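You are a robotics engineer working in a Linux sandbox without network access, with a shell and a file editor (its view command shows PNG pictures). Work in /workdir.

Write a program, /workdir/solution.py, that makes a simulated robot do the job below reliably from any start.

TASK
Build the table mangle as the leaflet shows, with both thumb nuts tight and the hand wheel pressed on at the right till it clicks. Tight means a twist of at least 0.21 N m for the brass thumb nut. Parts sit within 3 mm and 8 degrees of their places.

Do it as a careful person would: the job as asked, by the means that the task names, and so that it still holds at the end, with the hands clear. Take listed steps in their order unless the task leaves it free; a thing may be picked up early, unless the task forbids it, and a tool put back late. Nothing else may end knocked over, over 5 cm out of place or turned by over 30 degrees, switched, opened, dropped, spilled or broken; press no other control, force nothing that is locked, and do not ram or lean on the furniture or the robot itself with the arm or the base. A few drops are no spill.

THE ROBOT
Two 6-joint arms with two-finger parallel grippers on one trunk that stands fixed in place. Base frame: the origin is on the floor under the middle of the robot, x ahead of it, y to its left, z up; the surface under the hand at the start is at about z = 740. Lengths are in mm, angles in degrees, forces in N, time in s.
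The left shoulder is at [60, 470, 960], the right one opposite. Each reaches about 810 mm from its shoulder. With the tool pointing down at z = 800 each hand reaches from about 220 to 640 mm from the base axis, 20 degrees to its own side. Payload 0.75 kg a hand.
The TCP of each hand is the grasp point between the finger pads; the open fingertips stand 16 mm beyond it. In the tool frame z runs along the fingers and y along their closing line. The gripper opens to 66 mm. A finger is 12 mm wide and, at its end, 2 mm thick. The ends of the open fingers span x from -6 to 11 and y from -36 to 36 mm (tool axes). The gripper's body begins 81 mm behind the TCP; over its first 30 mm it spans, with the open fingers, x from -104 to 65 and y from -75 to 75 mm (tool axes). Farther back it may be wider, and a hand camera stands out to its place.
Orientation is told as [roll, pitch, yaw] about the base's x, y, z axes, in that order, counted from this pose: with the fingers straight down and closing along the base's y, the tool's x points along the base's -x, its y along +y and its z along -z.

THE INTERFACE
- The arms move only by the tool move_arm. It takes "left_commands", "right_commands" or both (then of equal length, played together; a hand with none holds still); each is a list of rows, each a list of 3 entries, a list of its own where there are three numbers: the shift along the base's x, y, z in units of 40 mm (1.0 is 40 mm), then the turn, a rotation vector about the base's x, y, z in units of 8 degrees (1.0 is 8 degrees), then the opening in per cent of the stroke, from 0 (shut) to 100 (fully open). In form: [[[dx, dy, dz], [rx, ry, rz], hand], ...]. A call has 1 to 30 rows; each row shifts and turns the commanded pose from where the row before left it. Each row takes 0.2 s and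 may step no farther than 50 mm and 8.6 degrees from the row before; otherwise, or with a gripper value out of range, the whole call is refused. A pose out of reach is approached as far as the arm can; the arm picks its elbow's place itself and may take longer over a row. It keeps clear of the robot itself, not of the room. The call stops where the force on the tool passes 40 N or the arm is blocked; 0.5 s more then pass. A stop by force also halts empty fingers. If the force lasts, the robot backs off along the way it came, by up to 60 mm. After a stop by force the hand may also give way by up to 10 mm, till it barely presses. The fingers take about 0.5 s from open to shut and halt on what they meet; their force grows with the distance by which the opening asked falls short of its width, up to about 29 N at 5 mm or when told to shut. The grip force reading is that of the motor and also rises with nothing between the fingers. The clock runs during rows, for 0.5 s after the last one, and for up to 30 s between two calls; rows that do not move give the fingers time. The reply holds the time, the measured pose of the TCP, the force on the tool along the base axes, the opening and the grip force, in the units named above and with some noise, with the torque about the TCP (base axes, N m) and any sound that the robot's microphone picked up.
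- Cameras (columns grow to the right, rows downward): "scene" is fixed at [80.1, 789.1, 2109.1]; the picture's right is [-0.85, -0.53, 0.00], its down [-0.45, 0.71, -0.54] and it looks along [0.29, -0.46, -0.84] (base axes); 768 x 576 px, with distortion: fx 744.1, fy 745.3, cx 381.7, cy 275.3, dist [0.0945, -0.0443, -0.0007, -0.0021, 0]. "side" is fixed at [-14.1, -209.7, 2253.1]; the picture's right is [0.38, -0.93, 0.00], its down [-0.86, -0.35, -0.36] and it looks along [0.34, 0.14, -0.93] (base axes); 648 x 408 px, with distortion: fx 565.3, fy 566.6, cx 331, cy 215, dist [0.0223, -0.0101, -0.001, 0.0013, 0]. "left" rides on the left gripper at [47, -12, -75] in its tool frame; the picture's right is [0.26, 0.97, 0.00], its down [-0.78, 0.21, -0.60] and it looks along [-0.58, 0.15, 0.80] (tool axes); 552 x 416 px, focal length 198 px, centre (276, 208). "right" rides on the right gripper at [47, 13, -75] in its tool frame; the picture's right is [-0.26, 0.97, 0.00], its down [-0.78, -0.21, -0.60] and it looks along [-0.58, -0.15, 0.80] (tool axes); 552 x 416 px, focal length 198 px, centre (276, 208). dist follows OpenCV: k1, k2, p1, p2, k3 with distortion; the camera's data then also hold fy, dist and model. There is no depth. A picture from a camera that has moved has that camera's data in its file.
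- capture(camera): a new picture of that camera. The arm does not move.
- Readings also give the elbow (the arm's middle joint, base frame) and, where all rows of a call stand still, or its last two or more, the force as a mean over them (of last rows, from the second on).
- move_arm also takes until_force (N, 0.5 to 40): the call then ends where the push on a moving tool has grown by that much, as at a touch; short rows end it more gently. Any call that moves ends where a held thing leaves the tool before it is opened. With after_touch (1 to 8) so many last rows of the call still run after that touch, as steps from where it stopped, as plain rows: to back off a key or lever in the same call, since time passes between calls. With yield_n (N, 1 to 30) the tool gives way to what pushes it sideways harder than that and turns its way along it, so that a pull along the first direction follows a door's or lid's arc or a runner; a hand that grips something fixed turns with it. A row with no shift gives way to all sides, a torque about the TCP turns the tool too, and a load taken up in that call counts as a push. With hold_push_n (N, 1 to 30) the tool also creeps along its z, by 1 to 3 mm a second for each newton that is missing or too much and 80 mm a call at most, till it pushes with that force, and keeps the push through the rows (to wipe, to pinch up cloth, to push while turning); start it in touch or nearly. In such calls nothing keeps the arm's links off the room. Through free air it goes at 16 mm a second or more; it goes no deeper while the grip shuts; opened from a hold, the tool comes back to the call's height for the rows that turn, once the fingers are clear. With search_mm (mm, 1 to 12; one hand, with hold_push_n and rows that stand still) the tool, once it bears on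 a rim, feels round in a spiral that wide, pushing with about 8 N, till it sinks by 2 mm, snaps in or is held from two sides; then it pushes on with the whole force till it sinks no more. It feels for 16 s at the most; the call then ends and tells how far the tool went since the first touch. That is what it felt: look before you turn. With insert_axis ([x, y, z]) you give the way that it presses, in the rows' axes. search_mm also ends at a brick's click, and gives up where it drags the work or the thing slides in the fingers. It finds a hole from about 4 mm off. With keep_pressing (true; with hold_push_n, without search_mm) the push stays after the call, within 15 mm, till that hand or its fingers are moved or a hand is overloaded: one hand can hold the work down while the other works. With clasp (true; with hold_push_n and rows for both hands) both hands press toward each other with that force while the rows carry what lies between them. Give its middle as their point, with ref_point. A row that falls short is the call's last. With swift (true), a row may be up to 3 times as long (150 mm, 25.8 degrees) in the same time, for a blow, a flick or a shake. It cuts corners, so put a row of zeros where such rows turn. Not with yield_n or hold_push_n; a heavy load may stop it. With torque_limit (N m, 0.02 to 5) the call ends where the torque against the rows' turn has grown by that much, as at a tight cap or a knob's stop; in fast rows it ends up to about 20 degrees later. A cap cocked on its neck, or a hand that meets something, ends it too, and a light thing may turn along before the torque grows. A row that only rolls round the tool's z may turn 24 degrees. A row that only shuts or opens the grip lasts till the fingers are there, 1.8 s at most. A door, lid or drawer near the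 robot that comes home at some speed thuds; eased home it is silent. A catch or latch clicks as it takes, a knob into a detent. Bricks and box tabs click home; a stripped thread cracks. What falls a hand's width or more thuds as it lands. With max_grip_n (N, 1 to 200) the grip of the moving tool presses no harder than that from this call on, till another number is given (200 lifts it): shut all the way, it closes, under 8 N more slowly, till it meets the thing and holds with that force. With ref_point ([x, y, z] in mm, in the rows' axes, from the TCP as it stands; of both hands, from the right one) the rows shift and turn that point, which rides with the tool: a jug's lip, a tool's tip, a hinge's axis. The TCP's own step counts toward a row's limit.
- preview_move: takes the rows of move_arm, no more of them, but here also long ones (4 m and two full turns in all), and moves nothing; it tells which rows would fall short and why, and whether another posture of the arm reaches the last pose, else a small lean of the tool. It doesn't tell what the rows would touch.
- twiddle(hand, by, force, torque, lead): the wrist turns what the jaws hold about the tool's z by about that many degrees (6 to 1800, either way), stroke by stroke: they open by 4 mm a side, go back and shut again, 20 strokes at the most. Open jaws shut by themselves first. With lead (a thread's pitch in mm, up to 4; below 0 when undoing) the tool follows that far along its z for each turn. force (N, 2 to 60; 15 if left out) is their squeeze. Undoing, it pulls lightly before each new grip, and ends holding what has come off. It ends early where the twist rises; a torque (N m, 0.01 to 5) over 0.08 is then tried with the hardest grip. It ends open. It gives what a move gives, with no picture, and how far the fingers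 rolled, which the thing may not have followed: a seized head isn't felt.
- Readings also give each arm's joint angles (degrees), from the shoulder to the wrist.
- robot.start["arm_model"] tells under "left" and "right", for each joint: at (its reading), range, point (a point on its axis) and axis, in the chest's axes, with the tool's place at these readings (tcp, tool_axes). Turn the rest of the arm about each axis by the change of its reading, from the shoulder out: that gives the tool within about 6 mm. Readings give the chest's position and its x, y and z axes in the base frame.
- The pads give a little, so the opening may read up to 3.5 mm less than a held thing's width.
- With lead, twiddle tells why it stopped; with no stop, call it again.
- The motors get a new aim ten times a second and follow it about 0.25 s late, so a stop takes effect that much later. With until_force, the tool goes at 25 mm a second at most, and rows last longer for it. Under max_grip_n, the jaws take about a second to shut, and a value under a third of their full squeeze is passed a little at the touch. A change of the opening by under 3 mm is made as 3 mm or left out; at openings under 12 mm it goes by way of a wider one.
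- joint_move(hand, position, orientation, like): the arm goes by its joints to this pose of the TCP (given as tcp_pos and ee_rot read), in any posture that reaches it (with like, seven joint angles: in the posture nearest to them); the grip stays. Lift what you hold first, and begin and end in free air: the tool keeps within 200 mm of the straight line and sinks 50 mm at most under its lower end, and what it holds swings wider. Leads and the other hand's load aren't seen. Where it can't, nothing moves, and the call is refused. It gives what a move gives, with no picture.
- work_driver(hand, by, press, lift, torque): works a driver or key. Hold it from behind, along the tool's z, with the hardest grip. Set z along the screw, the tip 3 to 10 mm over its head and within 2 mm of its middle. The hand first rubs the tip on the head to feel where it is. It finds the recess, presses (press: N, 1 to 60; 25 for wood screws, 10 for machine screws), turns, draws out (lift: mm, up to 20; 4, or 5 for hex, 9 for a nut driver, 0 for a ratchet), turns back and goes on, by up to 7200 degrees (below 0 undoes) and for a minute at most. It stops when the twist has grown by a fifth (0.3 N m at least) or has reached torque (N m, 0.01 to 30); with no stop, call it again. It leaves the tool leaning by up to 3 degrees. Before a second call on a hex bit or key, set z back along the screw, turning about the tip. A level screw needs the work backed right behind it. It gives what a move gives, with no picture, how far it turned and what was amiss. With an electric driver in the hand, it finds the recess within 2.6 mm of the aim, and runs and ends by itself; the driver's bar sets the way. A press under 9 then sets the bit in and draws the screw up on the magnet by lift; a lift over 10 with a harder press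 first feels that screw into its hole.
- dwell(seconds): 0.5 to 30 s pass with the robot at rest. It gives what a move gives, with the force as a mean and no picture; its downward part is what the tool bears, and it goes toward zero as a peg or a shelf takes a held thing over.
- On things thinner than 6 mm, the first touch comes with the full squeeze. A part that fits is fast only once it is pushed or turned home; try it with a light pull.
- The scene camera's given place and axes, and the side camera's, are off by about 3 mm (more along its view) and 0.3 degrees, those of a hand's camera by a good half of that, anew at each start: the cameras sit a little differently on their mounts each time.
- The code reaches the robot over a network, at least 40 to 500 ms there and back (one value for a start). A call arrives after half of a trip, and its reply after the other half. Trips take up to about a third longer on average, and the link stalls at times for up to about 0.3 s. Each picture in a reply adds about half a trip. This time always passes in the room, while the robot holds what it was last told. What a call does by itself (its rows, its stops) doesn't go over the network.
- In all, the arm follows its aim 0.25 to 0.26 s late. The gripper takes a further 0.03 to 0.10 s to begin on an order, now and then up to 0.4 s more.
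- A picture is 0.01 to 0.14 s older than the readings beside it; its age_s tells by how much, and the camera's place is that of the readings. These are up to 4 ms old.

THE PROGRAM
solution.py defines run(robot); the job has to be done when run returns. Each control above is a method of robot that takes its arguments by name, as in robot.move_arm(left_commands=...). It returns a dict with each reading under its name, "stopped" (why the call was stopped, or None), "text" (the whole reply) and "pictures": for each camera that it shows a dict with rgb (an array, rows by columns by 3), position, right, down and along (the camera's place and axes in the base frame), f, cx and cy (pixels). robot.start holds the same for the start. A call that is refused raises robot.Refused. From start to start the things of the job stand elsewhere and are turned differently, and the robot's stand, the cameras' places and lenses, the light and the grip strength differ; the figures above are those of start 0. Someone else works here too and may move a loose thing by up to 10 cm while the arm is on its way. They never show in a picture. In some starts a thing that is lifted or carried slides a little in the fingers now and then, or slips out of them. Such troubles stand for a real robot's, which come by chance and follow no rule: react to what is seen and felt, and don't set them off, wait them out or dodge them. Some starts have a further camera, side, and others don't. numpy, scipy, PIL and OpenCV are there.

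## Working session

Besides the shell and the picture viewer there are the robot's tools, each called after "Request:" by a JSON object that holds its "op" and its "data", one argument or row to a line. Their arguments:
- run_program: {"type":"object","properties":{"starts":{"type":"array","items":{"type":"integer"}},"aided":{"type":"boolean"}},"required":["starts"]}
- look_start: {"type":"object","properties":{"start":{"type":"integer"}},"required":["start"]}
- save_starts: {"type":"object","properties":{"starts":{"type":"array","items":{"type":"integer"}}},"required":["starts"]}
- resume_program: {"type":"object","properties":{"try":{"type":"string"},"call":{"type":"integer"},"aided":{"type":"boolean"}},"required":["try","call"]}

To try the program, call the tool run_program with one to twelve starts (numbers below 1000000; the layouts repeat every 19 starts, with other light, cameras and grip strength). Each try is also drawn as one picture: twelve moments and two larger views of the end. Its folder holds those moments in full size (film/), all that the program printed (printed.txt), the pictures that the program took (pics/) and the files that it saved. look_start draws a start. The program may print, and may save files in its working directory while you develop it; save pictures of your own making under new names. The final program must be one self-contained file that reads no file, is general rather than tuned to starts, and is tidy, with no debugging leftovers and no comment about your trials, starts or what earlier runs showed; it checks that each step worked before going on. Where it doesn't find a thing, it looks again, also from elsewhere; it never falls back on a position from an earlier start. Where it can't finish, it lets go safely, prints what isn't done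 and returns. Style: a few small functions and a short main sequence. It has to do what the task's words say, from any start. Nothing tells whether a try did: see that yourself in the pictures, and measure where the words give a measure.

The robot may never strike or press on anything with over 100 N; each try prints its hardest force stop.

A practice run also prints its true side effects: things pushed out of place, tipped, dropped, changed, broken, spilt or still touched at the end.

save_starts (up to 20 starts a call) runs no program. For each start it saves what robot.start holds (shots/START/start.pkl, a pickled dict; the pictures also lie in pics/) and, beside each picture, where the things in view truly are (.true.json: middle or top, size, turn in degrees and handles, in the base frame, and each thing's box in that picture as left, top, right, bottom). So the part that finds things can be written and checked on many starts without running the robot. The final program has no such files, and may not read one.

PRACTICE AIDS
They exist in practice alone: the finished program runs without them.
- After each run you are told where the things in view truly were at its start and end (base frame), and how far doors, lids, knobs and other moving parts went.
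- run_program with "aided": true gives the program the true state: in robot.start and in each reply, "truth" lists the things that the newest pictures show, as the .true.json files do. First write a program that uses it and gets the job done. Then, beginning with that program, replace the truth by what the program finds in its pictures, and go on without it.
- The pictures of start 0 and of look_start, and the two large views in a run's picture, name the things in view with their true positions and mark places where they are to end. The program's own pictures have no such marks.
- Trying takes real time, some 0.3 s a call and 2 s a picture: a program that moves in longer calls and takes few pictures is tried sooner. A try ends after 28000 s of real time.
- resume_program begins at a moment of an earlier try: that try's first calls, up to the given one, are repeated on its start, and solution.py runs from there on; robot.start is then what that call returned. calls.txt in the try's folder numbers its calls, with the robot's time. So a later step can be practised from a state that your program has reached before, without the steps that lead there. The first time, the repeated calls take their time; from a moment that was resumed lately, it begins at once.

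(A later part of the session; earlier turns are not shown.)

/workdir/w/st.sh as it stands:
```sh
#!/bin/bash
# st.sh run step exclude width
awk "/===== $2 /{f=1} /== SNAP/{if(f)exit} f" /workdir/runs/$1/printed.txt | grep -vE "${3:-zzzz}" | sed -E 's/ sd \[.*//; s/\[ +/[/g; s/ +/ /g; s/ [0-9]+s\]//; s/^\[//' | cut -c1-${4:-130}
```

```bash
cd /workdir && wc -l src/*.py && cat src/k_hand.py
```

```text
    76 src/a_geo.py
    71 src/b_kin.py
   121 src/c_shape.py
    64 src/d_models.py
   300 src/e_vision.py
   175 src/f_arm.py
   129 src/g_parts.py
   249 src/h_cell.py
   212 src/i_plan.py
   162 src/j_find.py
   448 src/k_hand.py
    98 src/l_fasten.py
    63 src/l_rest.py
    53 src/m_job.py
  2221 total
# ---------------------------------------------------------------- taking and placing

# How far a part may be off, in the tool's axes: as the pads shut on it, while it stays put, and when it slides.
PINCHED, HELD = np.array([0.25, 0.7, 0.25, 1, 0.3, 1]), np.array([0.15, 0.2, 0.15, 0.4, 0.3, 0.4])
SLIPPED = np.array([3, 0.4, 3, 1, 7, 1])
# The same in the base's axes: as the other hand offers it, and as it is held before the frame.
OFFERED, LENGTHWISE = np.array([2.5, 2.5, 2.5, 1.2, 1.2, 1.2]), np.array([1.5, 4, 1.5, 0.8, 0.8, 0.8])
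PADS = shift(PAD, 0, 6)


def sight_loose(cell, arm, part, first):
    """Corrects the pose of a part that is about to be taken; returns how it has moved."""
    view, giver, before = cell.look(arm), cell.holder(part), part.pose
    screens, pivot = cell.screens(arm, part), shift(*part.middle())
    if not first:
        fit = Fit(part, [view], screens, (OFFERED if giver else LYING) / 2, pivot)
    elif giver:
        fit = best_fit(part, [view], screens, OFFERED, pivot)
    else:
        fit = fit_lying(part, part.pose, [view], screens, ROUGHLY_LYING)
    NOTE('loose', part, view, fit)
    if fit.score < (0.45 if first else 0.25) * part.clearness or norm(fit.body.middle() - part.middle()) > 8:
        if not giver:
            part.lose()
        raise Trouble(f'the {part.name} was not where it had been')
    part.pose = fit.pose
    return part.pose @ inv(before)


def retrace(part, view, screens):
    part.tracing = Body(trace(view, part, screens), part.in_tool)


def sight_pinched(cell, arm):
    """Measures how the shut fingers have lined the part up, and keeps its looks for later pictures."""
    part, view = arm.load, cell.look(arm)
    screens = cell.screens(arm, part)
    fit = Fit(part, [view], screens, PINCHED, view.tool() @ PADS)
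    NOTE('held', part, view, fit)
    part.pose, part.in_tool = fit.pose, inv(view.tool()) @ fit.pose
    retrace(part, view, screens)


def find_swung(part, view, screens):
    """Looks for a held part that may have swung round between the pads; returns whether it was found."""
    pivot = view.tool() @ PADS
    bodies = [Body(part.shape, pivot @ turn(Y, a) @ inv(pivot) @ part.pose) for a in range(-60, 61, 15)]
    fit = max((best_fit(body, [view], screens, 1.3 * SLIPPED, pivot) for body in bodies), key=lambda fit: fit.score * fit.met)
    if found := fit.score > 0.5 * part.clearness and fit.met > len(part.tracing.shape.points) / 2:
        part.pose, part.in_tool = fit.pose, inv(view.tool()) @ fit.pose
        retrace(part, view, screens)
    return found


def sight_held(cell, arm, at_frame=False):
    """Measures how the part has moved in the hand and, at the frame, where the hand truly is.

    Returns False if the part is not to be seen where it should be."""
    part, view, found = arm.load, cell.look(arm), True
    screens, traced = cell.screens(arm, part), Body(part.tracing.shape, view.tool() @ part.tracing.pose)
    if view.shows(carry(traced.pose, traced.shape.points), screens).sum() > 0.6 * len(traced.shape.points):
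        fit = cautious_fit(traced, [view], screens, HELD, SLIPPED, view.tool() @ PADS, (3, 2, 1.5, 1.5))
        NOTE('held', part, view, fit)
        if fit.score > 0.25 * part.clearness:
            moved = PADS @ pose_of(fit.step) @ inv(PADS)
            part.in_tool, part.tracing.pose = moved @ part.in_tool, moved @ part.tracing.pose
        else:
            found = find_swung(part, view, screens)
    if at_frame:
        before = view.pose
        NOTE('frame', cell.frame, view, cell.register(view))
        arm.drift = view.pose @ inv(before) @ arm.drift
    return found


def sight_from_aside(cell, arm):
    """Has the other hand's camera measure where a long load is, against the frame; it looks across the load's near end."""
    part, other = arm.load, cell.other(arm)
    points = carry(arm.load_pose(), part.shape.skin(8))
    points = points[(points.mean(0) - points)[:, 1] * SIDE[other.hand] > 0.6 * part.shape.radius]

    def askew(q):
        return abs(unit((other.tool(q) @ other.camera_in_tool())[:, :3, 3] - points.mean(0))[:, 1])

    with contextlib.suppress(NoWay):
        for _ in range(3):
            view = cell.go_look(other, points, (130, 190), askew, without=[part], steepest=50)
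            NOTE('frame', cell.frame, view, cell.register(view))
            fit = best_fit(part, [view], cell.screens(other, part), LENGTHWISE, shift(*part.middle()))
            NOTE('aside', part, view, fit)
            if fit.score > 0.62 * part.clearness:
                part.in_tool = inv(arm.tool()) @ fit.pose
                break
    cell.park(other)


def grasp(cell, part, move):
    """Goes to the part, looks at it again and shuts the fingers on it."""
    arm, goal, part.pose = move.arm, move.way[-1] @ move.grip, move.way[-1]
    arm.set_fingers(move.width + WIDE)
    cell.travel(arm, arm.joints(goal @ shift(z=-BACK_OFF), move.bend))
    seen = sight_loose(cell, arm, part, True) @ goal
    if norm(step_between(goal, seen)) > 9:
        raise Trouble(f'the {part.name} lies otherwise than was thought')
    NOTE('settle', arm.settle(seen @ shift(z=-BACK_OFF), ROUGH))
    arm.glide(seen @ shift(z=-4))
    NOTE('glide', step_between(arm.tool(), seen @ shift(z=-4)))
    seen = sight_loose(cell, arm, part, False) @ seen
    NOTE('settle', arm.settle(seen))
    arm.set_fingers(0, max_grip_n=part.squeeze)
    NOTE('width', arm.width, move.width, arm.reply[arm.hand + '_grip_force'], step_between(arm.tool(), seen))
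    if not -4 < arm.width - move.width < 3:
        arm.set_fingers(move.width + WIDE)
        arm.glide(arm.tool() @ shift(z=-BACK_OFF))
        raise Trouble(f'the fingers missed the {part.name}')
    if giver := cell.holder(part):
        in_giver, giver.load = inv(giver.tool()) @ part.pose, None
        giver.read(arm.reply)
        part.pose = giver.tool() @ in_giver
    arm.load, part.in_tool, part.held_width = part, inv(arm.tool()) @ part.pose, move.width
    part.in_tool[1, 3] -= (part.in_tool @ move.grip)[1, 3]
    sight_pinched(cell, arm)


def let_go(cell, arm, spare):
    """Opens the fingers and draws the hand back along them."""
    cell.things()
    part, arm.load = arm.load, None
    arm.drive([arm.q])
    arm.set_fingers(part.held_width + spare)
    arm.glide(arm.tool() @ shift(z=-BACK_OFF))


def take(cell, part, move):
    cell.park(cell.other(move.arm))
    grasp(cell, part, move)
    move.arm.glide(shift(z=30) @ move.arm.tool())
    sight_held(cell, move.arm)


def hand_over(cell, part, move):
    giver, taker = move.arm, move.taker.arm
    cell.park(taker)
    cell.travel(giver, giver.joints(move.way[-1] @ move.grip, move.bend))
    giver.settle(move.way[-1] @ move.grip, ROUGH)
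    sight_held(cell, giver)
    width = part.held_width
    grasp(cell, part, move.taker._replace(way=[giver.load_pose()]))
    giver.set_fingers(width + WIDE)
    giver.glide(giver.tool() @ shift(z=-BACK_OFF))
    cell.park(giver)
    sight_held(cell, taker)


def lay(cell, part, move):
    arm = move.arm
    cell.travel(arm, arm.joints(move.way[0] @ move.grip, move.bend))
    sight_held(cell, arm)
    goal = move.way[-1] @ inv(part.in_tool)
    arm.glide(shift(z=6) @ goal)
    arm.glide(shift(z=-4) @ goal, 4)
    NOTE('lay', step_between(goal, arm.tool()))
    let_go(cell, arm, WIDE)
    part.pose = move.way[-1]


def fetch(cell, part, ways):
    """Gets the part into a hand that can put it in; returns that move."""
    for _ in range(10):
        for lost in [lost for lost in cell.parts if lost.pose is None]:
            find_again(cell, lost)
        if part.shape in ROLLERS:
            bring_near(cell, part)
        move = route(cell, part, ways)[0]
        NOTE('move', move)
        if move.kind == 'put':
            return move
        {'take': take, 'pass': hand_over, 'lay': lay}[move.kind](cell, part, move)
    raise Trouble(f'no good grip on the {part.name}')


def misfit(part, pose, goal, axis):
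    """How far a corner of the part at the pose is off the goal at most, across the axis and along it."""
    off = carry(pose, part.shape.corners) - carry(goal, part.shape.corners)
    return norm(np.cross(off, axis), axis=1).max(), abs(off @ axis).max()


def approach(arm, near, gate, axis):
    """Brings the load to the gate in small steps, so that the joints stay wound the same way.

    Returns the shift by which the arm has to be led to get there."""
    part, lead = arm.load, np.eye(4)
    for gain, tolerance in zip((0.7, 0.4, 0.3, 0.2), np.array([0.6, 0.8, 1, 1.3]) * part.play):
        arm.glide(lead @ near @ inv(part.in_tool))
        for share in (0.4, 0.7, 1):
            arm.drive([arm.joints(lead @ stepped(near, share * step_between(near, gate)) @ inv(part.in_tool))])
        pose = arm.load_pose()
        NOTE('approach', step_between(gate, pose), lead[:3, 3])
        if misfit(part, pose, gate, axis)[0] < tolerance or arm.strain(arm.q) > MOST_STRAIN:
            break
        lead = shift(*np.clip(gain * (gate - pose)[:3, 3], -3, 3)) @ lead
    return lead


def nudge(arm, axis, hardest):
    """Stops steering and only pushes along the axis, ever harder; returns whether the hand got on."""
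    start = arm.tool()
    for push in np.arange(1.5, hardest, 2.5):
        arm.drive([arm.joints(shift(*axis) @ arm.tool())], push=push * axis)
        NOTE('nudge', push, step_between(start, arm.tool()), arm.force)
        if (arm.tool() - start)[:3, 3] @ axis > 2:
            return True
    arm.drive([arm.q])
    return False


def slide(arm, start, end):
    """Steps the load along a line till it is at the end or stuck; returns how far it still has to go."""
    free, back = arm.force, step_between(end, start)
    length, axis = norm(back[:3]), -unit(back[:3])
    aim = left = (end - arm.load_pose())[:3, 3] @ axis
    while left > 0.7:
        if left - aim < (3 if (free - arm.force) @ axis > 4 else 14):
            aim = min(aim, left + 2) - (min(8, left - 10) if 12 < left < length - 11 else 2)
            arm.drive([arm.joints(stepped(end, back * aim / length) @ inv(arm.load.in_tool))])
        elif nudge(arm, axis, 15 if 3 < left < length - 20 else 7 * (arm.load.play < 2)):
            off = (end - arm.load_pose())[:3, 3]
            aim = off @ axis
            end = shift(*aim * axis - off) @ end
        else:
            break
        left = (end - arm.load_pose())[:3, 3] @ axis
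        NOTE('slide', round(left, 1), round(aim, 1), step_between(end, arm.load_pose()), arm.force - free)
    return left


def slide_in(cell, arm, gate, end):
    """Returns whether the load got to the end; for a bearing it will do to be well within its slot."""
    left = slide(arm, gate, end)
    if arm.load.shape is BEARING and left < (gate - end)[2, 3] - 25:
        end = shift(z=left) @ end
    elif left > 3.5:
        return False
    sight_held(cell, arm, at_frame=True)
    NOTE('misfit', np.array(misfit(arm.load, arm.load_pose(), end, unit((end - gate)[:3, 3]))))
    return max(misfit(arm.load, arm.load_pose(), end, unit((end - gate)[:3, 3]))) < 6


def pushing(arm, force):
    """A level force with that component; what the waist cannot give of it comes from stretching the arm."""
    out = (arm.tool()[:3, 3] - shoulder(arm.hand)) * [1, 1, 0]
    excess = abs(np.cross(out, force)[2]) / 1000 / MOST_WAIST_TORQUE
    return force if excess < 1 else (force + out * (excess - 1) * (force @ force) / (out @ force)) / excess


def press_on(arm, gate, end):
    """Steps the load on, pushing ever harder where it is held up; returns whether it snapped in."""
    part, axis = arm.load, unit(end[:3, 3] - gate[:3, 3])
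    arm.heard, depth, aim, push = '', 0, 0, 0
    for _ in range(90):
        aim = (depth if push else max(aim, depth)) + 1.3
        try:
            arm.drive([arm.joints(shift(*aim * axis) @ gate @ inv(part.in_tool))], push=pushing(arm, push * axis))
        except Stopped:
            push = min(push, 15)
        off = (arm.load_pose() - gate)[:3, 3]
        NOTE('press', push, round(aim, 1), off, arm.force, arm.heard)
        if arm.heard or depth < 12 and (push > 7 or norm(np.cross(off, axis)) > 3.5):
            break
        if off @ axis < aim - (0.9 if push else 2.5):
            push = push + 1.5 if push < 37 else 15
        depth = max(depth, off @ axis)
    arm.drive([arm.q])
    return 'snap' in arm.heard


def set_down(cell, arm, gate, end, aside):
    """Lowers the pan till it touches the base; returns whether it is right on its place, as nothing centres it."""
    left = slide(arm, aside @ gate, aside @ shift(z=-7) @ end)
    arm.drive([arm.q])
    NOTE('down', step_between(end, arm.load_pose()))
    return left < 10 and sight_held(cell, arm) and abs(step_between(end, arm.load_pose())[:2]).max() < 1.4


def go_in(cell, arm, gate, end, aside):
    """Returns whether the load, led that much aside, got to the end."""
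    if arm.load.shape is PAN:
        return set_down(cell, arm, gate, end, aside)
    if arm.load.shape is WHEEL:
        return press_on(arm, aside @ gate, aside @ end)
    return slide_in(cell, arm, aside @ gate, aside @ end)


def withdraw(arm, to, axis):
    """Draws the load back along the axis, as far as the pose; returns whether it came free."""
    pose = arm.load_pose()
    depth = (pose - to)[:3, 3] @ axis
    return depth < 1 or slide(arm, shift(*20 * axis) @ pose, shift(*-depth * axis) @ pose) < 10


def check_grip(cell, part, move):
    found = move.arm.width < part.held_width + 3.5 and sight_held(cell, move.arm, at_frame=True)
    if not found or norm(step_between(move.grip, inv(part.in_tool)) / [7, 7, 7, 12, 12, 12]) > 1:
        raise Trouble(f'the {part.name} has shifted in the fingers')


def thread_pan(cell, pan, move, goal):
    """Steps the pan in between the cheeks; where a corner catches, it looks again and tries a little to the sides."""
    arm, hover = move.arm, move.way[0]
    axis = unit((goal - hover)[:3, 3])
    mouth = shift(*11 * axis) @ hover
    for side in (0, 0, 2, -2, 4, -4):
        check_grip(cell, pan, move)
        sight_from_aside(cell, arm)
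        poses = shift(y=side) @ [stepped(mouth, share * step_between(mouth, goal)) for share in np.linspace(0, 1, 21)]
        lead = approach(arm, shift(y=side) @ hover, poses[0], axis)
        for pose in poses[1:]:
            arm.drive([arm.joints(lead @ pose @ inv(pan.in_tool))])
            NOTE('thread', step_between(pose, arm.load_pose()), arm.width, arm.force)
            if norm((arm.load_pose() - pose)[:3, 3]) > 7.5:
                break
        else:
            return
        arm.glide(hover @ inv(pan.in_tool))
    raise Trouble(f'the {pan.name} does not go between the cheeks')


def insert(cell, part, move):
    """Brings the part along its way; where it catches at the gate, it looks again and tries a little to the sides."""
    arm, (hover, gate, end) = move.arm, move.way
    axis = unit(end[:3, 3] - gate[:3, 3])
    near = stepped(gate, 11 * step_between(gate, hover) / norm(hover[:3, 3] - gate[:3, 3]))
    cell.travel(arm, arm.joints(hover @ move.grip, move.bend))
    if part.shape is PAN:
        thread_pan(cell, part, move, near)
    else:
        check_grip(cell, part, move)
        if part.shape is BOARD:
            sight_from_aside(cell, arm)
        arm.settle(hover @ inv(part.in_tool), ROUGH, point=part.in_tool)
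        arm.glide(near @ inv(part.in_tool), 2.5)
    across = unit(np.cross(axis, arm.tool()[:3, :3] @ SIGHT_LINE + [0.01, 0.02, 0]))
    for k, (depth, side) in enumerate(((0, 0), (0, 0), (0, 0), (1.5, 0), (-1.5, 0), (0, 1.5), (0, -1.5), (3, 0), (-3, 0))):
        check_grip(cell, part, move)
        if k == 0 and part.shape is PAN or k == 1 and part.shape.radius > 100:
            sight_from_aside(cell, arm)
        aside = shift(*depth * np.cross(axis, across) + side * across)
        aside = approach(arm, aside @ near, aside @ gate, axis) @ aside
        with contextlib.suppress(Stopped):
            if go_in(cell, arm, gate, end, aside):
                return
        NOTE('poke')
        if not withdraw(arm, near, axis):
            return
    raise Trouble(f'the {part.name} does not go in')


def fit_seated(cell, view, part, seat):
    """Whether the view shows the part at the seat."""
    part.pose = min((seat @ T for T in part.turns), key=lambda T: norm(step_between(part.pose, T)[3:]))
    NOTE('frame', cell.frame, view, cell.register(view))
    screens = cell.screens(cell.arms[view.hand], part)
    fit = best_fit(part, [view], screens, np.array([1.5, 1.5, 2.5, 3, 3, 3]), shift(*part.middle()))
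    NOTE('seat', part, view, fit)
    shares = inner_shares(view, *outline(view, fit.body, screens, 2)[1:])
    enough = max(0.75 - 1.6 * shares.sum() / (len(shares) + 1), 0.45)  # without its colour, the edges may be the frame's
    NOTE('enough', round(enough, 2))
    return fit.score > enough * part.clearness and norm(fit.step[:3]) < 3.5 and norm(fit.step[3:]) < 8


def is_seated(cell, arm, part, seat):
    """Looks whether the part sits at the seat; if it does not seem so, again from elsewhere."""
    if fit_seated(cell, cell.look(arm), part, seat):
        return True
    points = carry(part.pose, part.shape.skin(5 + part.shape.radius / 10))
    views = (cell.go_look(arm, points, (130, 200), flattest=15, steepest=55) for _ in range(2))
    return any(fit_seated(cell, view, part, seat) for view in views)


def fell_in_place(cell, part, seat):
    """Looks whether a part that has gone missing just over its seat sits in it."""
    if part.pose is None and norm((part.last_seen - seat[:3, 3])[:2]) < 60:
        part.pose = seat
        if is_seated(cell, arm_for(cell, seat[1, 3]), part, seat):
            return True
        part.pose = None
    return False


def lay_by_touch(cell, arm):
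    """Lowers the load over the emptiest spot in reach till it touches the table, and lets go."""
    tools = cell.table.pose @ [shift(x, y, 25) for x in range(-200, -100, 30) for y in range(-500, 500, 30)] @ turn(Y, 180)
    tools = tools[np.minimum(*(leeway(arm.joints(shift(z=z) @ tools, 1)) for z in (0, 180))) > 3]
    tool = tools[gaps(FINGER, tools, cell.things(arm.load), 20, 150).argmax()]
    cell.park(cell.other(arm))
    cell.travel(arm, arm.joints(shift(z=180) @ tool, 1))
    with contextlib.suppress(Stopped):
        arm.glide(tool, until_force=12)
    let_go(cell, arm, STROKE)


def put_down(cell):
    """Lays what a hand holds on the table. That part has to be looked for anew, like one that has slipped out."""
    for attempt in range(4):
        if not (part := next((arm.load for arm in cell.arms.values() if arm.load), None)):
            return
        arm = cell.holder(part)
        try:
            arm.set_fingers(0)
            if arm.width < max(part.held_width - 5, 1.2):
                print(f'the {part.name} slipped out of the fingers')
                part.pose, arm.load = arm.load_pose(), None
            elif attempt < 2:
                ways = [(3 * any_side, [shift(z=30) @ place, place])
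                        for any_side in (False, True) for place in free_places(cell, part, any_side)[:16]]
                lay(cell, part, fetch(cell, part, ways))
            else:
                lay_by_touch(cell, arm)
            part.lose()
        except Trouble as trouble:
            print(trouble)


def put_in(cell, part, ways, seat):
    move = fetch(cell, part, ways)
    insert(cell, part, move)
    let_go(cell, move.arm, 22 if part.shape is PAN else NARROW)  # the pan needs room to tip flat
    if not is_seated(cell, move.arm, part, seat):
        part.lose()
        raise Trouble(f'the {part.name} does not sit right')


def mount(cell, part, ways, seat):
    """Puts the part in its seat; after any trouble on the way, it begins anew."""
    patience = 9
    while patience > 0:
        try:
            put_down(cell)
            if not fell_in_place(cell, part, seat):
                put_in(cell, part, ways, seat)
            part.seated = True
            return
        except Trouble as trouble:
            print(trouble)
            patience -= 3 if isinstance(trouble, Stopped) else 1
            if isinstance(trouble, NoWay) and part.pose is not None and not cell.holder(part):
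                part.lose()
    raise Trouble(f'the {part.name} is not in its place')
```

```bash
cd /workdir && cat src/g_parts.py && sed -n 1,64p src/d_models.py
```

```text
# ---------------------------------------------------------------- how parts are held and where they go

PAD = 3  # the middle of the pads, along the tool's x


class Part(Body):
    """A loose part.

    Its turns are the rotations that leave it the same, its look-alikes those that nearly do. Its play is how far
    it may be off as it enters its seat, its clearness how well its edges show, its squeeze the grip it bears."""

    def __init__(self, name, shape, turns, *grips, weight=0, play=1.2, clearness=1, squeeze=200, look_alikes=(0,)):
        super().__init__(shape)
        self.name, self.turns, self.look_alikes = name, np.array(turns), turn(Z, look_alikes)
        self.weight, self.play, self.clearness, self.squeeze = weight, play, clearness, squeeze
        self.lifting_reach = 730 - 27 * weight
        self.rests = [shift(z=28), shift(z=20)] if shape in ROLLERS else resting_poses(shape)
        self.in_tool, self.tracing, self.held_width = None, None, 0
        self.seated, self.last_seen, self.turns_done = False, None, 0
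        poses, widths, costs = map(np.array, zip(*itertools.chain(*grips)))
        free = hand_gap('left', poses, np.minimum(widths + 10, STROKE), [Body(shape, np.eye(4))], 5) > 2
        self.grips, self.widths, self.costs = poses[free], widths[free], costs[free]

    def lose(self):
        self.last_seen, self.pose = self.middle(), None

    def all_grips(self):
        """Pose, width and cost of each grip, and the room that the hand needs with it."""
        return self.grips, self.widths, self.costs, np.full(len(self.grips), 1.5)


def resting_poses(shape):
    """The different poses in which the shape can lie on a table, the upright one first."""
    centre = np.average([hull.points.mean(0) for hull in shape.hulls], 0, [hull.volume for hull in shape.hulls])
    planes = ConvexHull(np.vstack([hull.points for hull in shape.hulls])).equations
    downs, heights, rests = planes[:, :3], -planes @ np.r_[centre, 1], {}
    stable = ((downs @ downs.T) * heights[:, None] < heights + 0.01).all(1) & (heights < 30)
    for i in sorted(np.flatnonzero(stable), key=lambda i: downs[i] @ [-0.01, 0, 1]):
        if all(abs(heights[i] - height) > 0.02 for height in rests):
            tipped = Rotation.align_vectors([0, 0, -1], downs[i])[0].as_rotvec(degrees=True)
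            rests[heights[i]] = pose_of(np.r_[0, 0, heights[i], tipped]) @ shift(*-centre)
    return list(rests.values())


def pinches(axis, width, spots, depths=((5, 0), (10, 0.5)), spins=(0,)):
    """Tool pose, width and cost of each way to pinch along the axis, at each spot (x, y, z, cost)."""
    facing = (turn(Z, -90), np.eye(4), turn(X, 90))[axis]
    return [(turn(Z, spin) @ shift(x, y, z) @ facing @ turn(Y, lean) @ turn(Z, roll) @ shift(-PAD, 0, -depth),
             width, cost + extra)
            for (x, y, z, cost), (depth, extra), spin in itertools.product(spots, depths, spins)
            for lean in np.arange(0, 360, 6) for roll in (0, 180)]


def along_y(x, z, places, cost=0):
    """Spots along a long part; they cost more away from its middle."""
    return [(x, y, z, cost + (y / 35) ** 2) for y in places]


def hand_gap(hand, tools, widths, bodies, far):
    """Least distance of the hand from the bodies, at each tool pose and opening."""
    return np.min([gaps(shape, poses, bodies, spacing, far) for shape, poses, spacing in hand_pieces(hand, tools, widths)], axis=0)


def make_parts():
    half, upright, lying = turn(Z, [0, 180]), turn(Z, np.arange(0, 360, 10)), turn(Y, np.arange(0, 360, 8))
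    middle, pan, board = (-30, -15, 0, 15, 30), (-55, -35, -15, 0, 15, 35, 55), (-45, -25, 0, 25, 45)
    crosswise = pinches(X, 35.7, along_y(0, 12.5, (-10.5, 10.5), 3), ((5, 0),))
    pairs = [part for _ in range(2) for part in (
        Part('bearing', BEARING, half, pinches(Y, 25, [(0, 0, 10, 0), (-9, 0, 13, 0.4), (-12, 0, 19, 0.9)]), crosswise, play=2.5),
        Part('pressure block', BLOCK, half, pinches(Y, 25, [(0, 0, 12.5, 0), (-9, 0, 12.5, 0.5)]), crosswise, play=2.5),
        Part('buffer', BUFFER, [*upright, *(upright @ shift(z=24.4) @ turn(Y, 180))],
             pinches(Y, 21.6, [(0, 0, 14, 0), (0, 0, 19, 0.6)], spins=(0, 5)),
             pinches(Z, 24.4, [(0, 0, 12.2, 4)], ((11, 0),)), play=1.5, squeeze=10),
        Part('thumb nut', NUT, upright, pinches(Y, 27, [(0, 0, 12, 0)]), pinches(Y, 27, [(0, 0, 7.5, 4)], ((13, 0),)),
             pinches(Z, 17.1, [(0, 0, 8.5, 4)], ((9, 0),))))]
    return [Part('grey roller', GREY_ROLLER, lying, pinches(X, 40, along_y(0, 0, middle)), weight=3.5, play=3, look_alikes=(0, 180)),
            Part('cream roller', CREAM_ROLLER, [*lying, *(half[1] @ lying)], pinches(X, 40, along_y(0, 0, middle)), weight=4, play=3),
            Part('top bar', BAR, half, pinches(X, 16, along_y(0, 18, middle)), pinches(Z, 7.7, along_y(-18, 3.8, middle, 0.5)),
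                 weight=1.5),
            Part('hand wheel', WHEEL, half[:1], pinches(Y, 23.4, [(0, 0, 13, 0), (0, 0, 14.5, 0.5)], ((14, 0),), range(0, 360, 90)),
                 *(pinches(axis, 9.4, [(41.3, 0, 4.7, 5)], ((11, 0),), range(45, 360, 45)) for axis in (X, Z)),
                 weight=0.7, look_alikes=range(0, 360, 10)),
            Part('drip pan', PAN, half, pinches(X, 2, along_y(-27.9, 16, pan), ((9, 0),)),
                 pinches(X, 57.8, along_y(0, 15, pan, 0.5)), play=2, clearness=0.75),
            Part('feed board', BOARD, half, pinches(X, 41.6, along_y(0, 8, board), ((11, 0),)),
                 pinches(Z, 11.5, along_y(-8, 5.8, board)), weight=0.7, play=1.5),
            *pairs]


def way_down(seat, gate, above, short=0):
    """Poses of a part that is lowered to its seat: clear of it, about to enter, and where it is let go."""
    return [shift(z=height) @ seat for height in (above, gate, short)]


def pan_ways():
    """From the front, led by its round corners; with its far side raised, the hand needs less reach."""
    tipped = [(a / 12, shift(-28.3, 0, 12) @ turn(Y, -a) @ shift(29)) for a in (0, 8, 16, 24)]
    return [(cost, [shift(-111, 0, 29) @ T, shift(0, -0.6, 12) @ T, shift(0, -0.6, 2) @ T]) for cost, T in tipped]


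def slide_ways(side, floor, shorts):
    """Down between the posts; where the arm cannot follow all the way, the part slides the rest."""
    return [(short / 12 + (short > 80), way_down(shift(0, 95 * side, floor), 168.8 - floor, 186 - floor, short)) for short in shorts]


def buffer_ways(block):
    return [(short / 4, way_down(block @ shift(z=19.5), 27.3, 45, short)) for short in (0, 4, 8, 12)]


def roller_ways(height, gate):
    return [(abs(roll) / 30, [shift(z=218) @ turn(Y, roll), shift(z=gate) @ turn(Y, roll * (gate > 150)), shift(z=height)])
            for roll in (0, -20, 20)]


def bar_ways():
    return [(abs(a) / 6, way_down(shift(z=166.3 + 0.5 * abs(a)) @ turn(Y, a), 27, 42)) for a in (0, -5, 5, -10, 10)]


def nut_ways(side):
    return [(0, way_down(shift(-19.5 * side, 95 * side, 181.3), 12.5, 32))]


def board_ways():
    tipped = [(a / 6 + short / 8, shift(-52, 0, 67.6 + 0.2 * a) @ turn(Y, a), short) for a in (0, 4, 8) for short in (0, 4, 8)]
    return [(cost, [shift(-20, 0, 38) @ T, shift(z=19) @ T, shift(z=short) @ T]) for cost, T, short in tipped]


def wheel_ways(seat):
    return [(0, [seat @ shift(z=out) @ turn(Z, spin) for out in (42, 21, 0)]) for spin in range(0, 360, 10)]
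# ---------------------------------------------------------------- the robot and the things

# A finger's y counts outward from its pad.
FINGER = Shape(hand=[np.vstack([box(-2.5, 8, 0, 2.5, 16, 16), box(-6, 11.5, 1, 8, 0, 0),
                                box(-22, 19, 4.5, 23, -40, -40)]),
                     box(-25, 22, 5, 27, -74, -40), axle(13, 5, 26) + [18, 0, -52]])
PALM = {hand: Shape(hand=[box(-26, 26, -76, 76, -105, -73), box(-39, 39, -45, 45, -140, -73),
                          box(38, 66, 12 * s - 12, 12 * s + 12, -96, -72),
                          box(-113, -39, -28, 28, -140, -95), box(-38, 38, -38, 38, -235, -140)])
        for hand, s in SIDE.items()}
UPPER_LINK = Shape(hand=[box(-45, 45, -50, 50, 40, 340), box(0, 100, -50, 50, 260, 340)])
FORE_LINK = Shape(hand=[box(-38, 38, -42, 42, -40, 320)])
PLATFORM = Body(Shape(hand=[box(-300, 185, -700, 700, 0, 840)]), np.eye(4))
TABLE = Shape(table=[box(-272, 450, -700, 700, -100, 0)])


def finger_poses(tool, width):
    out = np.eye(4) + np.multiply.outer(width / 2, shift(y=1) - np.eye(4))
    return [tool @ out, tool @ np.diag([1., -1, 1, 1]) @ out]


def both_ways(points):
    return [piece for half in mirrored(points, X) for piece in mirrored(half, Y)]


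def tray(x, y, profile):
    """Bottom and walls that a profile (radius, height) sweeps round the four corners (x, y)."""
    centres = np.repeat([[x, y, 0], [-x, y, 0], [-x, -y, 0], [x, -y, 0]], 4, axis=0)
    angles = np.arange(16) * 30 - np.arange(16) // 4 * 30
    sections = carry(turn(Z, angles), np.insert(profile, 1, 0, axis=1)) + centres[:, None]
    return [np.vstack(sections[:, :2]), *np.hstack([sections[:, 1:], np.roll(sections[:, 1:], 1, axis=0)])]


# The frame's origin lies on the table, midway between the slots; y runs along the rollers.
# Each part has the frame's axes as it sits in the mangle, but for the wheel, whose axis is z.
FRAME = Shape(1.5, green=[box(-69.7, 49.3, -124.6, 124.6, 1.3, 10.4), *mirrored(box(-26.4, 26.4, 87.2, 102.9, 10.4, 49.5), Y),
                          *mirrored(box(-63.7, -26.4, 87.2, 102.9, 10.4, 66.6), Y),
                          *both_ways(box(12.6, 26.4, 87.2, 102.9, 49.5, 166.3))],
              steel=[*mirrored(rod(3.85, 66.6, 80.4, -52, 95), Y), *mirrored(rod(3.85, 80.4, 83.8, -52, 95, 2.6), Y),
                     rod(2.7, 166.3, 191, -19.5, 95), rod(2.7, 166.3, 191, 19.5, -95)])
LEAFLET_ZONE = Shape(white=[np.vstack([box(95, 450, -620, 50, 0, 0), box(260, 450, -620, 50, 280, 280)])])
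OFF_TABLE = Shape(air=[box(-500, -264, -900, 900, -9, 99), *mirrored(box(-500, 500, 648, 900, -9, 99), Y)])
REST = Shape(wood=[box(-74, 74, -70, 70, 0, 8), *both_ways(box(17, 27, 52, 68, 8, 15)),
                   *both_ways(box(57.5, 67.5, 52, 68, 8, 15))])
PAN = Shape(tin=tray(23.4, 78.5, [(0.8, 0), (3.5, 2), (5.5, 5), (5.5, 23.8), (3.5, 23.8)]))
BEARING = Shape(1, wood=[box(-11.9, 11.9, -8.75, 8.75, 0, 14.8), *mirrored(box(-17.8, 17.8, 8.75, 12.45, 0, 14.8), Y),
                         *mirrored(box(5.7, 11.9, -8.75, 8.75, 14.8, 26.7), X),
                         *both_ways(box(5.7, 17.8, 8.75, 12.45, 14.8, 26.7))])
GREY_ROLLER = Shape(grey=[axle(20, -75, 75)], steel=[axle(4.9, -137, 111), axle(3.5, -141, -137, 4.9),
                                                      *mirrored(axle(12.3, 75, 81, 4.9), Y)])
CREAM_ROLLER = Shape(brass=[*mirrored(axle(11.8, 75, 103), Y), *mirrored(axle(16.9, 75, 82), Y),
                            *mirrored(axle(16.9, 82, 85.8, 11.8), Y)], cream=[axle(20, -75.2, 75.2)])
ROLLERS = GREY_ROLLER, CREAM_ROLLER
BLOCK = Shape(1, black=[box(-11.9, 11.9, -8.8, 8.8, 0, 19.4), *mirrored(box(-17.9, 17.9, 8.8, 12.5, 5.7, 19.4), Y)],
              steel=[rod(3.85, 19.4, 25.5), rod(3.85, 25.5, 28.9, tip=2.6)])
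BUFFER = Shape(0.5, red=[rod(10.9, 0, 24.4)], hole=[rod(4.5, 0, 24.4)])
BAR = Shape(1, green=[box(-28.1, 28.1, -111.9, 111.9, 0, 8.1), box(-8, 8, -47, 47, 8.1, 25.5)],
            hole=[rod(3.6, 0, 8.1, -19.5, 95), rod(3.6, 0, 8.1, 19.5, -95)])
NUT = Shape(0.6, brass=[rod(7.85, 0, 6.2), rod(13.4, 6.2, 17.1)], hole=[rod(3, 0, 17.1)])
BOARD = Shape(1, wood=[box(-21, 21, -110.2, 110.2, 0, 11.8)], hole=mirrored(rod(4.6, 0, 11.8, 0, 95), Y))
RIM = np.vstack([carry(turn(Z, a), box(37, 46.3, 0, 0, 0, 9.5)) for a in (0, 22.5)])
WHEEL = Shape(red=[rod(11.7, 0, 33.5), *carry(turn(Z, np.arange(16) * 22.5), RIM),
                   *carry(turn(Z, np.arange(4) * 90), box(11, 37.5, -2.7, 2.7, 1.9, 6.8))],
              wood=[rod(5.3, 9.5, 32, 40.7)])
```

```bash
cd /workdir && for s in 158 159 160 161 162 163 164 165 166 167 168 169; do echo "=== $s"; w/st.sh 075_start$s 0 'search|thread|sight |slide|nudge|approach|frame|held|settle|glide|loose|width|enough' 160 | grep -E 'aside|down|seat|move put|put' ; done; ls runs/075_start159 | head -60
```

```text
=== 158
143 put:l c2.9 w2 t17 az-21^ L13 z22
153 aside drip pan right 0.61 213 [0.2 -1.7 0.5 -0.4 0. -0.2]
190 aside drip pan right 0.59 151 [0.8 0.6 1.6 0.4 -0.1 0.1]
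211 down [3.1 -0.8 -1.6 -0.3 -0.4 0.3]
237 down [2.5 -0.1 -1.9 -0.1 -0.1 0.1]
264 down [1.6 -0.9 -2.2 -0.1 -0.2 -0.2]
291 down [1.2 -1.7 -2.1 -0.2 -0.2 0.1]
318 down [1.5 0.6 -2.5 -0.1 0.1 0.1]
346 down [3.7 -2.5 -2.1 -0.2 -0.3 -0. ]
372 down [1.3 0.6 -2.5 -0.2 -0.2 0.1]
377 seat drip pan left 0.68 189 [-1.4 -0.9 0.7 -1.1 0.9 -0.2]
=== 159
131 put:l c2.9 w2 t17 az-20^ L15 z22
138 aside drip pan right 0.74 259 [-1.5 -2. 0.2 0.2 0.6 -0.8]
170 aside drip pan right 0.65 152 [0.1 0. 1. -0.4 0.2 0.2]
190 down [2.6 -0.9 -1.9 -0.3 -0.4 0.3]
222 down [2.1 -0.3 -2.2 -0.2 -0.4 0.3]
251 down [2.9 -1.3 -1.8 -0.4 -0.6 -0.1]
273 down [0.8 -2.4 -1.7 -0.1 -0.6 0.1]
300 down [3.6 0.3 -1.7 -0.2 -0.4 -0.1]
326 down [3.1 -0.8 -1.5 -0.1 -0.2 0.3]
352 down [1.6 -1.4 -1.4 -0.6 -0.4 -0.2]
378 down [1. -2.4 -1.9 -0.1 -0.3 0.3]
405 down [6.4 -0.1 -1.6 -0.3 -0.9 -0. ]
414 put:l c1.0 w2 t5 az96^ L31 z0
445 put:l c2.4 w2 t15 az-54v L12 z19
458 aside drip pan right 0.66 237 [-0.5 -0.3 -1.6 1.3 0.4 -0.2]
496 aside drip pan right 0.51 135 [1.1 0.1 1.9 -0.2 -0.5 0.9]
516 down [1.3 -0.4 -1.6 0.2 -0.1 -0. ]
543 down [3.6 -1.3 -2.5 -0.2 -0.5 0.1]
550 seat drip pan left 0.70 239 [-0.1 0.5 0. 0.4 -1.4 0.3]
=== 160
339 put:l c2.3 w2 t15 az-54v L13 z18
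351 aside drip pan right 0.60 207 [0.8 1.3 -0.6 0.5 1. 0. ]
392 aside drip pan right 0.64 166 [-0.6 2.3 -0.1 0. -0.3 0.2]
418 down [2.5 1.1 -3.1 0.1 -0. 0.2]
445 down [2. 1.3 -2.5 -0. -0.3 0.1]
468 down [1.5 1. -2.2 -0.1 -0.1 -0.1]
497 down [0.6 1.5 -2.5 0. 0.1 0.5]
531 down [5.1 0.8 -3.6 0. -0.1 0.7]
554 down [0.6 0.6 -3.8 -0.1 0.2 0.5]
559 seat drip pan left 0.59 219 [-0.5 0.3 -0.6 -2.5 -1.9 -0.9]
=== 161
151 put:l c7.0 w2 t35 az-47^ L-1 z26
160 aside drip pan right 0.58 199 [-0.4 1.9 -1.4 -0. 0.7 -0.1]
195 aside drip pan right 0.61 186 [-0.3 0. 0.3 0.1 -0.6 -0.2]
211 down [1.7 -2.3 -2.3 -0.5 -0.7 -0.3]
234 down [3.9 -1.2 -2.6 -0.4 -1.1 -0.2]
267 down [4.1 -1.3 -2.7 -0.4 -0.7 -0.2]
295 down [1.8 -1. -3. -0.2 -0.1 0.1]
323 down [5.3 -1.1 -2.3 -0.5 -0.9 -0.4]
349 down [4. -0.7 -2.5 -0.1 -0.6 0. ]
377 down [2.7 -0.9 -2.4 -0.3 -0.4 -0.2]
403 down [0.3 -1.1 -2.4 -0.2 -0.6 -0.2]
408 seat drip pan left 0.59 206 [-0.4 -1.7 -1.1 -0.6 2.7 -0.4]
=== 162
138 put:l c3.2 w2 t17 az-21^ L13 z22
145 aside drip pan right 0.52 181 [-1.4 -1.2 -0. -1.2 -0.3 0.1]
181 aside drip pan right 0.56 124 [0.2 1.5 -1.7 -0.7 0.6 0.1]
202 down [2.5 -1.2 -0.9 -0.4 -0.5 -0.1]
230 down [2.9 -1.4 -1. -0.4 -0.8 -0.1]
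256 down [2.6 -0.7 -1.4 -0.1 -0.3 0.1]
283 down [2.9 -1.4 -1.5 -0.4 -0.6 0.2]
310 down [2.8 0.9 -1.7 -0.1 -0. -0. ]
332 down [2.1 -0.3 -1.2 -0. -0.1 0. ]
359 down [1.4 -0.6 -1.2 -0.3 -0.5 -0.1]
364 seat drip pan left 0.68 203 [0.7 -1.1 -0.4 -0.5 -1.1 0. ]
=== 163
136 put:l c2.6 w2 t20 az-66v L12 z18
150 aside drip pan right 0.66 238 [-1.8 3.6 -0.4 0.1 -0.1 -0.3]
182 aside drip pan right 0.52 111 [1.9 0.4 -0.5 -0.3 0.7 0.3]
199 down [1.8 -0. -2.5 -0.1 -0.2 0. ]
221 down [0.7 0. -3.1 0.1 0.1 -0. ]
226 seat drip pan left 0.68 244 [-1. -0.6 0.1 -0.4 -1.7 -0.2]
=== 164
145 put:l c3.1 w2 t28 az-27^ L18 z27
153 aside drip pan right 0.49 191 [-0.1 -0.5 -0.7 -1.1 0.3 0.6]
188 aside drip pan right 0.49 137 [0.5 -2. -1.1 -0.3 0.7 0.1]
214 down [3.7 -1.8 -2.5 -0.4 -0.8 -0.3]
237 down [2.5 -1.1 -2.8 -0.3 -0.6 -0.2]
264 down [3.6 -1.5 -3.1 -0.4 -0.6 0. ]
291 down [0.9 -1.6 -3.1 -0.3 -0.4 -0.1]
319 down [5.2 -1.9 -3.2 -0.6 -0.7 -0.2]
347 down [2. -2.7 -3.4 -0.4 -0.1 -0.2]
375 down [2.4 -0.3 -3.2 -0.5 -0.5 0.1]
402 down [-0.7 -2.6 -3.7 -0.3 -0. -0.1]
428 down [3.6 0.3 -3.4 -0.2 -0.1 -0.2]
464 put:r c1.7 w2 t54 az90v L31 z1
545 put:l c3.1 w2 t29 az-39^ L14 z27
553 aside drip pan right 0.68 241 [-0.7 -1. -1.6 0.3 0.4 -0.6]
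592 aside drip pan right 0.57 129 [0.3 -0.1 0.7 0.3 0.6 -0. ]
613 down [2.4 0.2 -4. -0.2 -0.2 0.2]
642 down [3.3 -2. -3.6 -0.7 -0.7 -0.2]
667 down [3.6 -2.2 1.4 -0.6 -0.6 -0. ]
696 down [1.3 -2.9 -3.9 -0.2 -0.6 -0.4]
719 down [3. -0.9 -4. -0.2 -0.5 0.1]
746 down [3.4 -2.6 -4. -0.2 -0.4 -0.2]
775 down [2. 0.5 -3.7 -0.2 -0.6 -0.2]
807 down [0. -0.5 -4. 0.2 -0.6 -0.3]
812 seat drip pan left 0.60 219 [-0.3 -0.5 -1. -0.5 -1.7 -0.2]
=== 165
136 put:l c2.3 w2 t14 az-58v L9 z18
147 aside drip pan right 0.58 227 [0.3 3. -0.2 -0. 0.3 -0. ]
187 aside drip pan right 0.42 101 [0.4 -0.2 1.8 0.3 -0.3 -0.7]
189 aside drip pan right 0.59 79 [-1.5 0.2 0.4 -0.6 -0.4 0.2]
211 down [2.8 0.2 -4.3 -0.3 -0.3 0.1]
233 down [0.9 -0.8 -4.1 0. -0.1 -0. ]
238 seat drip pan left 0.63 312 [-0.4 -1.8 -0.4 -0.6 -1.2 -0.3]
=== 166
126 put:l c2.3 w2 t15 az-56v L10 z18
137 aside drip pan right 0.67 265 [-0.8 -0.5 1.4 -0.2 -0.5 -0.3]
168 aside drip pan right 0.50 97 [0.2 -0.2 1.4 -0.3 1. 0.3]
186 down [1.5 -0.3 -0. -0.5 -0.2 -0.1]
215 down [2.5 -1.2 -0.2 -0.2 -0.7 -0.1]
244 down [2.9 -0.5 -0.5 -0. -0.5 0.1]
267 down [2.4 0.2 -0.3 -0.3 -0.6 0.1]
290 down [2.3 -2.4 -0.2 -0.4 -0.6 0.1]
315 down [-0.6 -2.1 -0.5 -0.1 0.1 -0.1]
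340 down [6. -0.7 -0.5 -0.7 -0.4 0.1]
361 down [-0.1 2.6 0.1 -0. -0.1 0. ]
391 down [3.1 -2.6 0.2 -0.2 -0.2 0.2]
400 put:l c1.9 w2 t11 az-83v L6 z0
446 put:l c2.3 w2 t14 az-57v L9 z18
458 aside drip pan right 0.51 180 [-0.2 0.2 0.1 0.3 0.7 0. ]
496 aside drip pan right 0.52 103 [-0. 0. 1.3 -0.2 -0. 0.2]
516 down [9.8 -2.1 3.7 0.1 -0.6 0.1]
541 down [2.8 -0.6 -2.2 -0.5 -0.1 0. ]
573 down [3.2 -0.2 -2.5 -0.3 -0.3 0.2]
599 down [1. 1.4 -2.6 -0.4 -0.3 0.4]
625 down [3.2 -2.1 -2.3 -0.4 -0.8 0.1]
650 down [1.2 -2.2 -1.6 -0.5 -0.6 0.1]
677 down [2.8 -0.3 -2.8 -0.2 -0.2 -0.2]
710 down [2. 3.6 1.7 -0.1 -0.2 0.1]
744 down [2.5 -2.9 -2.1 0. -0. -0. ]
755 put:l c1.5 w2 t14 az-89v L9 z0
797 put:l c2.4 w2 t14 az-57v L9 z18
835 aside drip pan right 0.45 92 [-0.8 -2.2 1.4 -0.5 0.2 -0.1]
837 aside drip pan right 0.55 104 [-1. 2.1 -0.5 -0.1 -0.1 0.2]
852 down [2.9 -0. -1.4 0. -0.4 0. ]
881 down [1.9 -0.3 -3.9 -0.2 0. 0.1]
904 down [2.1 0. -3.1 0. -0.5 0.3]
933 down [3.7 1. -3.1 -0.1 -0.7 -0.2]
966 down [4.5 0.5 -3.6 -0.1 -0. 0.4]
987 down [-1.1 -0.2 -4. -0.1 0.2 0.2]
992 seat drip pan left 0.64 268 [-2.6 -0.9 1.4 0.3 2.3 0.2]
=== 167
132 put:l c3.2 w2 t30 az-37^ L11 z26
138 aside drip pan right 0.53 188 [0.3 -1.7 0.8 -0.7 -0. -0.1]
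173 aside drip pan right 0.56 179 [-0.6 -0.1 -0.3 0.2 -0. -0.1]
195 down [1.6 -0.5 -3.4 -0.2 0. 0.4]
221 down [4.2 -0.9 -3.3 -0.5 -0.8 0.1]
244 down [2.4 -1.2 -3.1 -0.4 -0.5 0.1]
271 down [2. -1.3 -3.3 -0.4 -0.6 -0. ]
300 down [4.3 0.9 -3.3 -0.5 -0.4 -0.2]
326 down [3.7 -1.1 -3.2 -0.2 -0.6 -0.1]
354 down [2.9 -0.4 -2.9 -0.6 -0.7 0.2]
376 down [2.1 -1.2 -3.1 -0.4 -0.9 0.2]
400 down [3.5 0. -3.1 -0.3 -0. 0.2]
433 put:r c1.8 w2 t54 az89v L31 z1
510 put:l c2.9 w2 t20 az-34v L8 z23
519 aside drip pan right 0.22 73 [-0.9 2.8 -1.3 -0.1 -0. 0.3]
524 aside drip pan right 0.27 105 [-1.1 -9.2 -1.4 -0.4 0. -0.1]
528 aside drip pan right 0.23 84 [-0.8 -0.1 -1.8 -0.1 0.5 0.1]
570 aside drip pan right 0.43 92 [2.5 -3.5 0.9 0.5 0. 0.1]
573 aside drip pan right 0.48 83 [2.8 -4. 0.3 0.3 0.2 -0.6]
591 down [0.1 1.1 -8.7 0.2 -0.1 0.1]
614 down [0.5 0.5 -9.8 0.1 -0. 0.2]
619 seat drip pan left 0.43 137 [-1.3 0.6 -2.7 -0.2 0.7 -0.1]
622 seat drip pan left 0.30 100 [-2.6 0.2 -4.3 1.3 -2.1 2. ]
624 seat drip pan left 0.37 154 [-2.7 0.5 -6.3 0.2 3.7 0.6]
625 seat drip pan left 0.43 169 [-1.4 2.3 -7.6 1.2 2.3 2. ]
629 seat drip pan left 0.36 145 [-2.8 -0.6 -5. 0.2 -1.4 -0.1]
631 seat drip pan left 0.42 172 [-2.6 -0.1 -9. -0. 3.8 0.1]
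653 put:l c3.2 w2 t21 az-36v L6 z23
665 aside drip pan right 0.38 142 [-0.5 0.1 0.1 -0.1 -0.6 -0.1]
668 aside drip pan right 0.47 155 [-1. -0. 0.4 -0. -0.5 -0.1]
700 aside drip pan right 0.53 136 [-0.2 0.1 0.2 0.3 -0.4 -0.3]
723 down [2. -1.1 -3.6 -0.2 -0.4 0.1]
750 down [3.2 -1.6 -2.6 -0.3 -0.6 0. ]
771 down [2.5 -2. -3.3 -0.4 -0.5 0.2]
796 down [1.2 0.2 -3.2 -0.2 -0.3 -0.1]
801 seat drip pan left 0.52 266 [0.1 0.1 -1. -1.3 -1.7 -1.1]
=== 168
142 put:l c2.3 w2 t15 az-54v L11 z19
155 aside drip pan right 0.68 258 [-1.7 -0.5 0.9 -0.1 -0.5 -0.4]
196 aside drip pan right 0.67 149 [0.4 0.3 1.2 0. 0.6 -0.6]
216 down [1.4 0. -1.8 -0.2 -0.1 0.2]
221 seat drip pan left 0.66 318 [-0.4 -1. 0.2 -0.3 -1.4 -0.6]
=== 169
145 put:l c3.2 w2 t26 az-29^ L17 z26
155 aside drip pan right 0.69 260 [0.3 -2.7 0.1 -0.3 0.8 -0.5]
193 aside drip pan right 0.65 245 [0.2 -0.8 -1. -0.3 1.2 -0. ]
216 down [3.5 -0.8 -3.7 -0.5 -0.9 -0.1]
240 down [1.8 -0.8 -4.3 -0.4 -0.4 0.2]
267 down [3.6 -1.5 -3.8 -0.5 -0.7 0.3]
297 down [1. -2.1 -4. -0.5 -0.4 0.1]
320 down [1.3 0.1 -4. -0.3 0. 0.3]
343 down [2.2 -2.6 -3.8 -0.3 -0.4 -0.4]
371 down [0.6 0.1 -4. -0.3 -0.1 -0.1]
376 seat drip pan left 0.71 209 [-2.1 -0.1 1. -0.3 2.4 -0.7]
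calls.txt
film
film.png
fits.pkl
log_00.pkl
log_01.pkl
log_02.pkl
log_03.pkl
log_04.pkl
pics
printed.txt
sheet_0.jpg
sheet_0b.jpg
sheet_0bb.jpg
sheet_1.jpg
sheet_10.jpg
sheet_11.jpg
sheet_12.jpg
sheet_13.jpg
sheet_2.jpg
sheet_3.jpg
sheet_3b.jpg
sheet_4.jpg
sheet_5.jpg
sheet_6.jpg
sheet_7.jpg
sheet_8.jpg
sheet_9.jpg
snap_0.pkl
snap_1.pkl
snap_10.pkl
snap_11.pkl
snap_12.pkl
snap_13.pkl
snap_2.pkl
snap_3.pkl
snap_4.pkl
snap_5.pkl
snap_6.pkl
snap_7.pkl
snap_8.pkl
snap_9.pkl
solution.py
```

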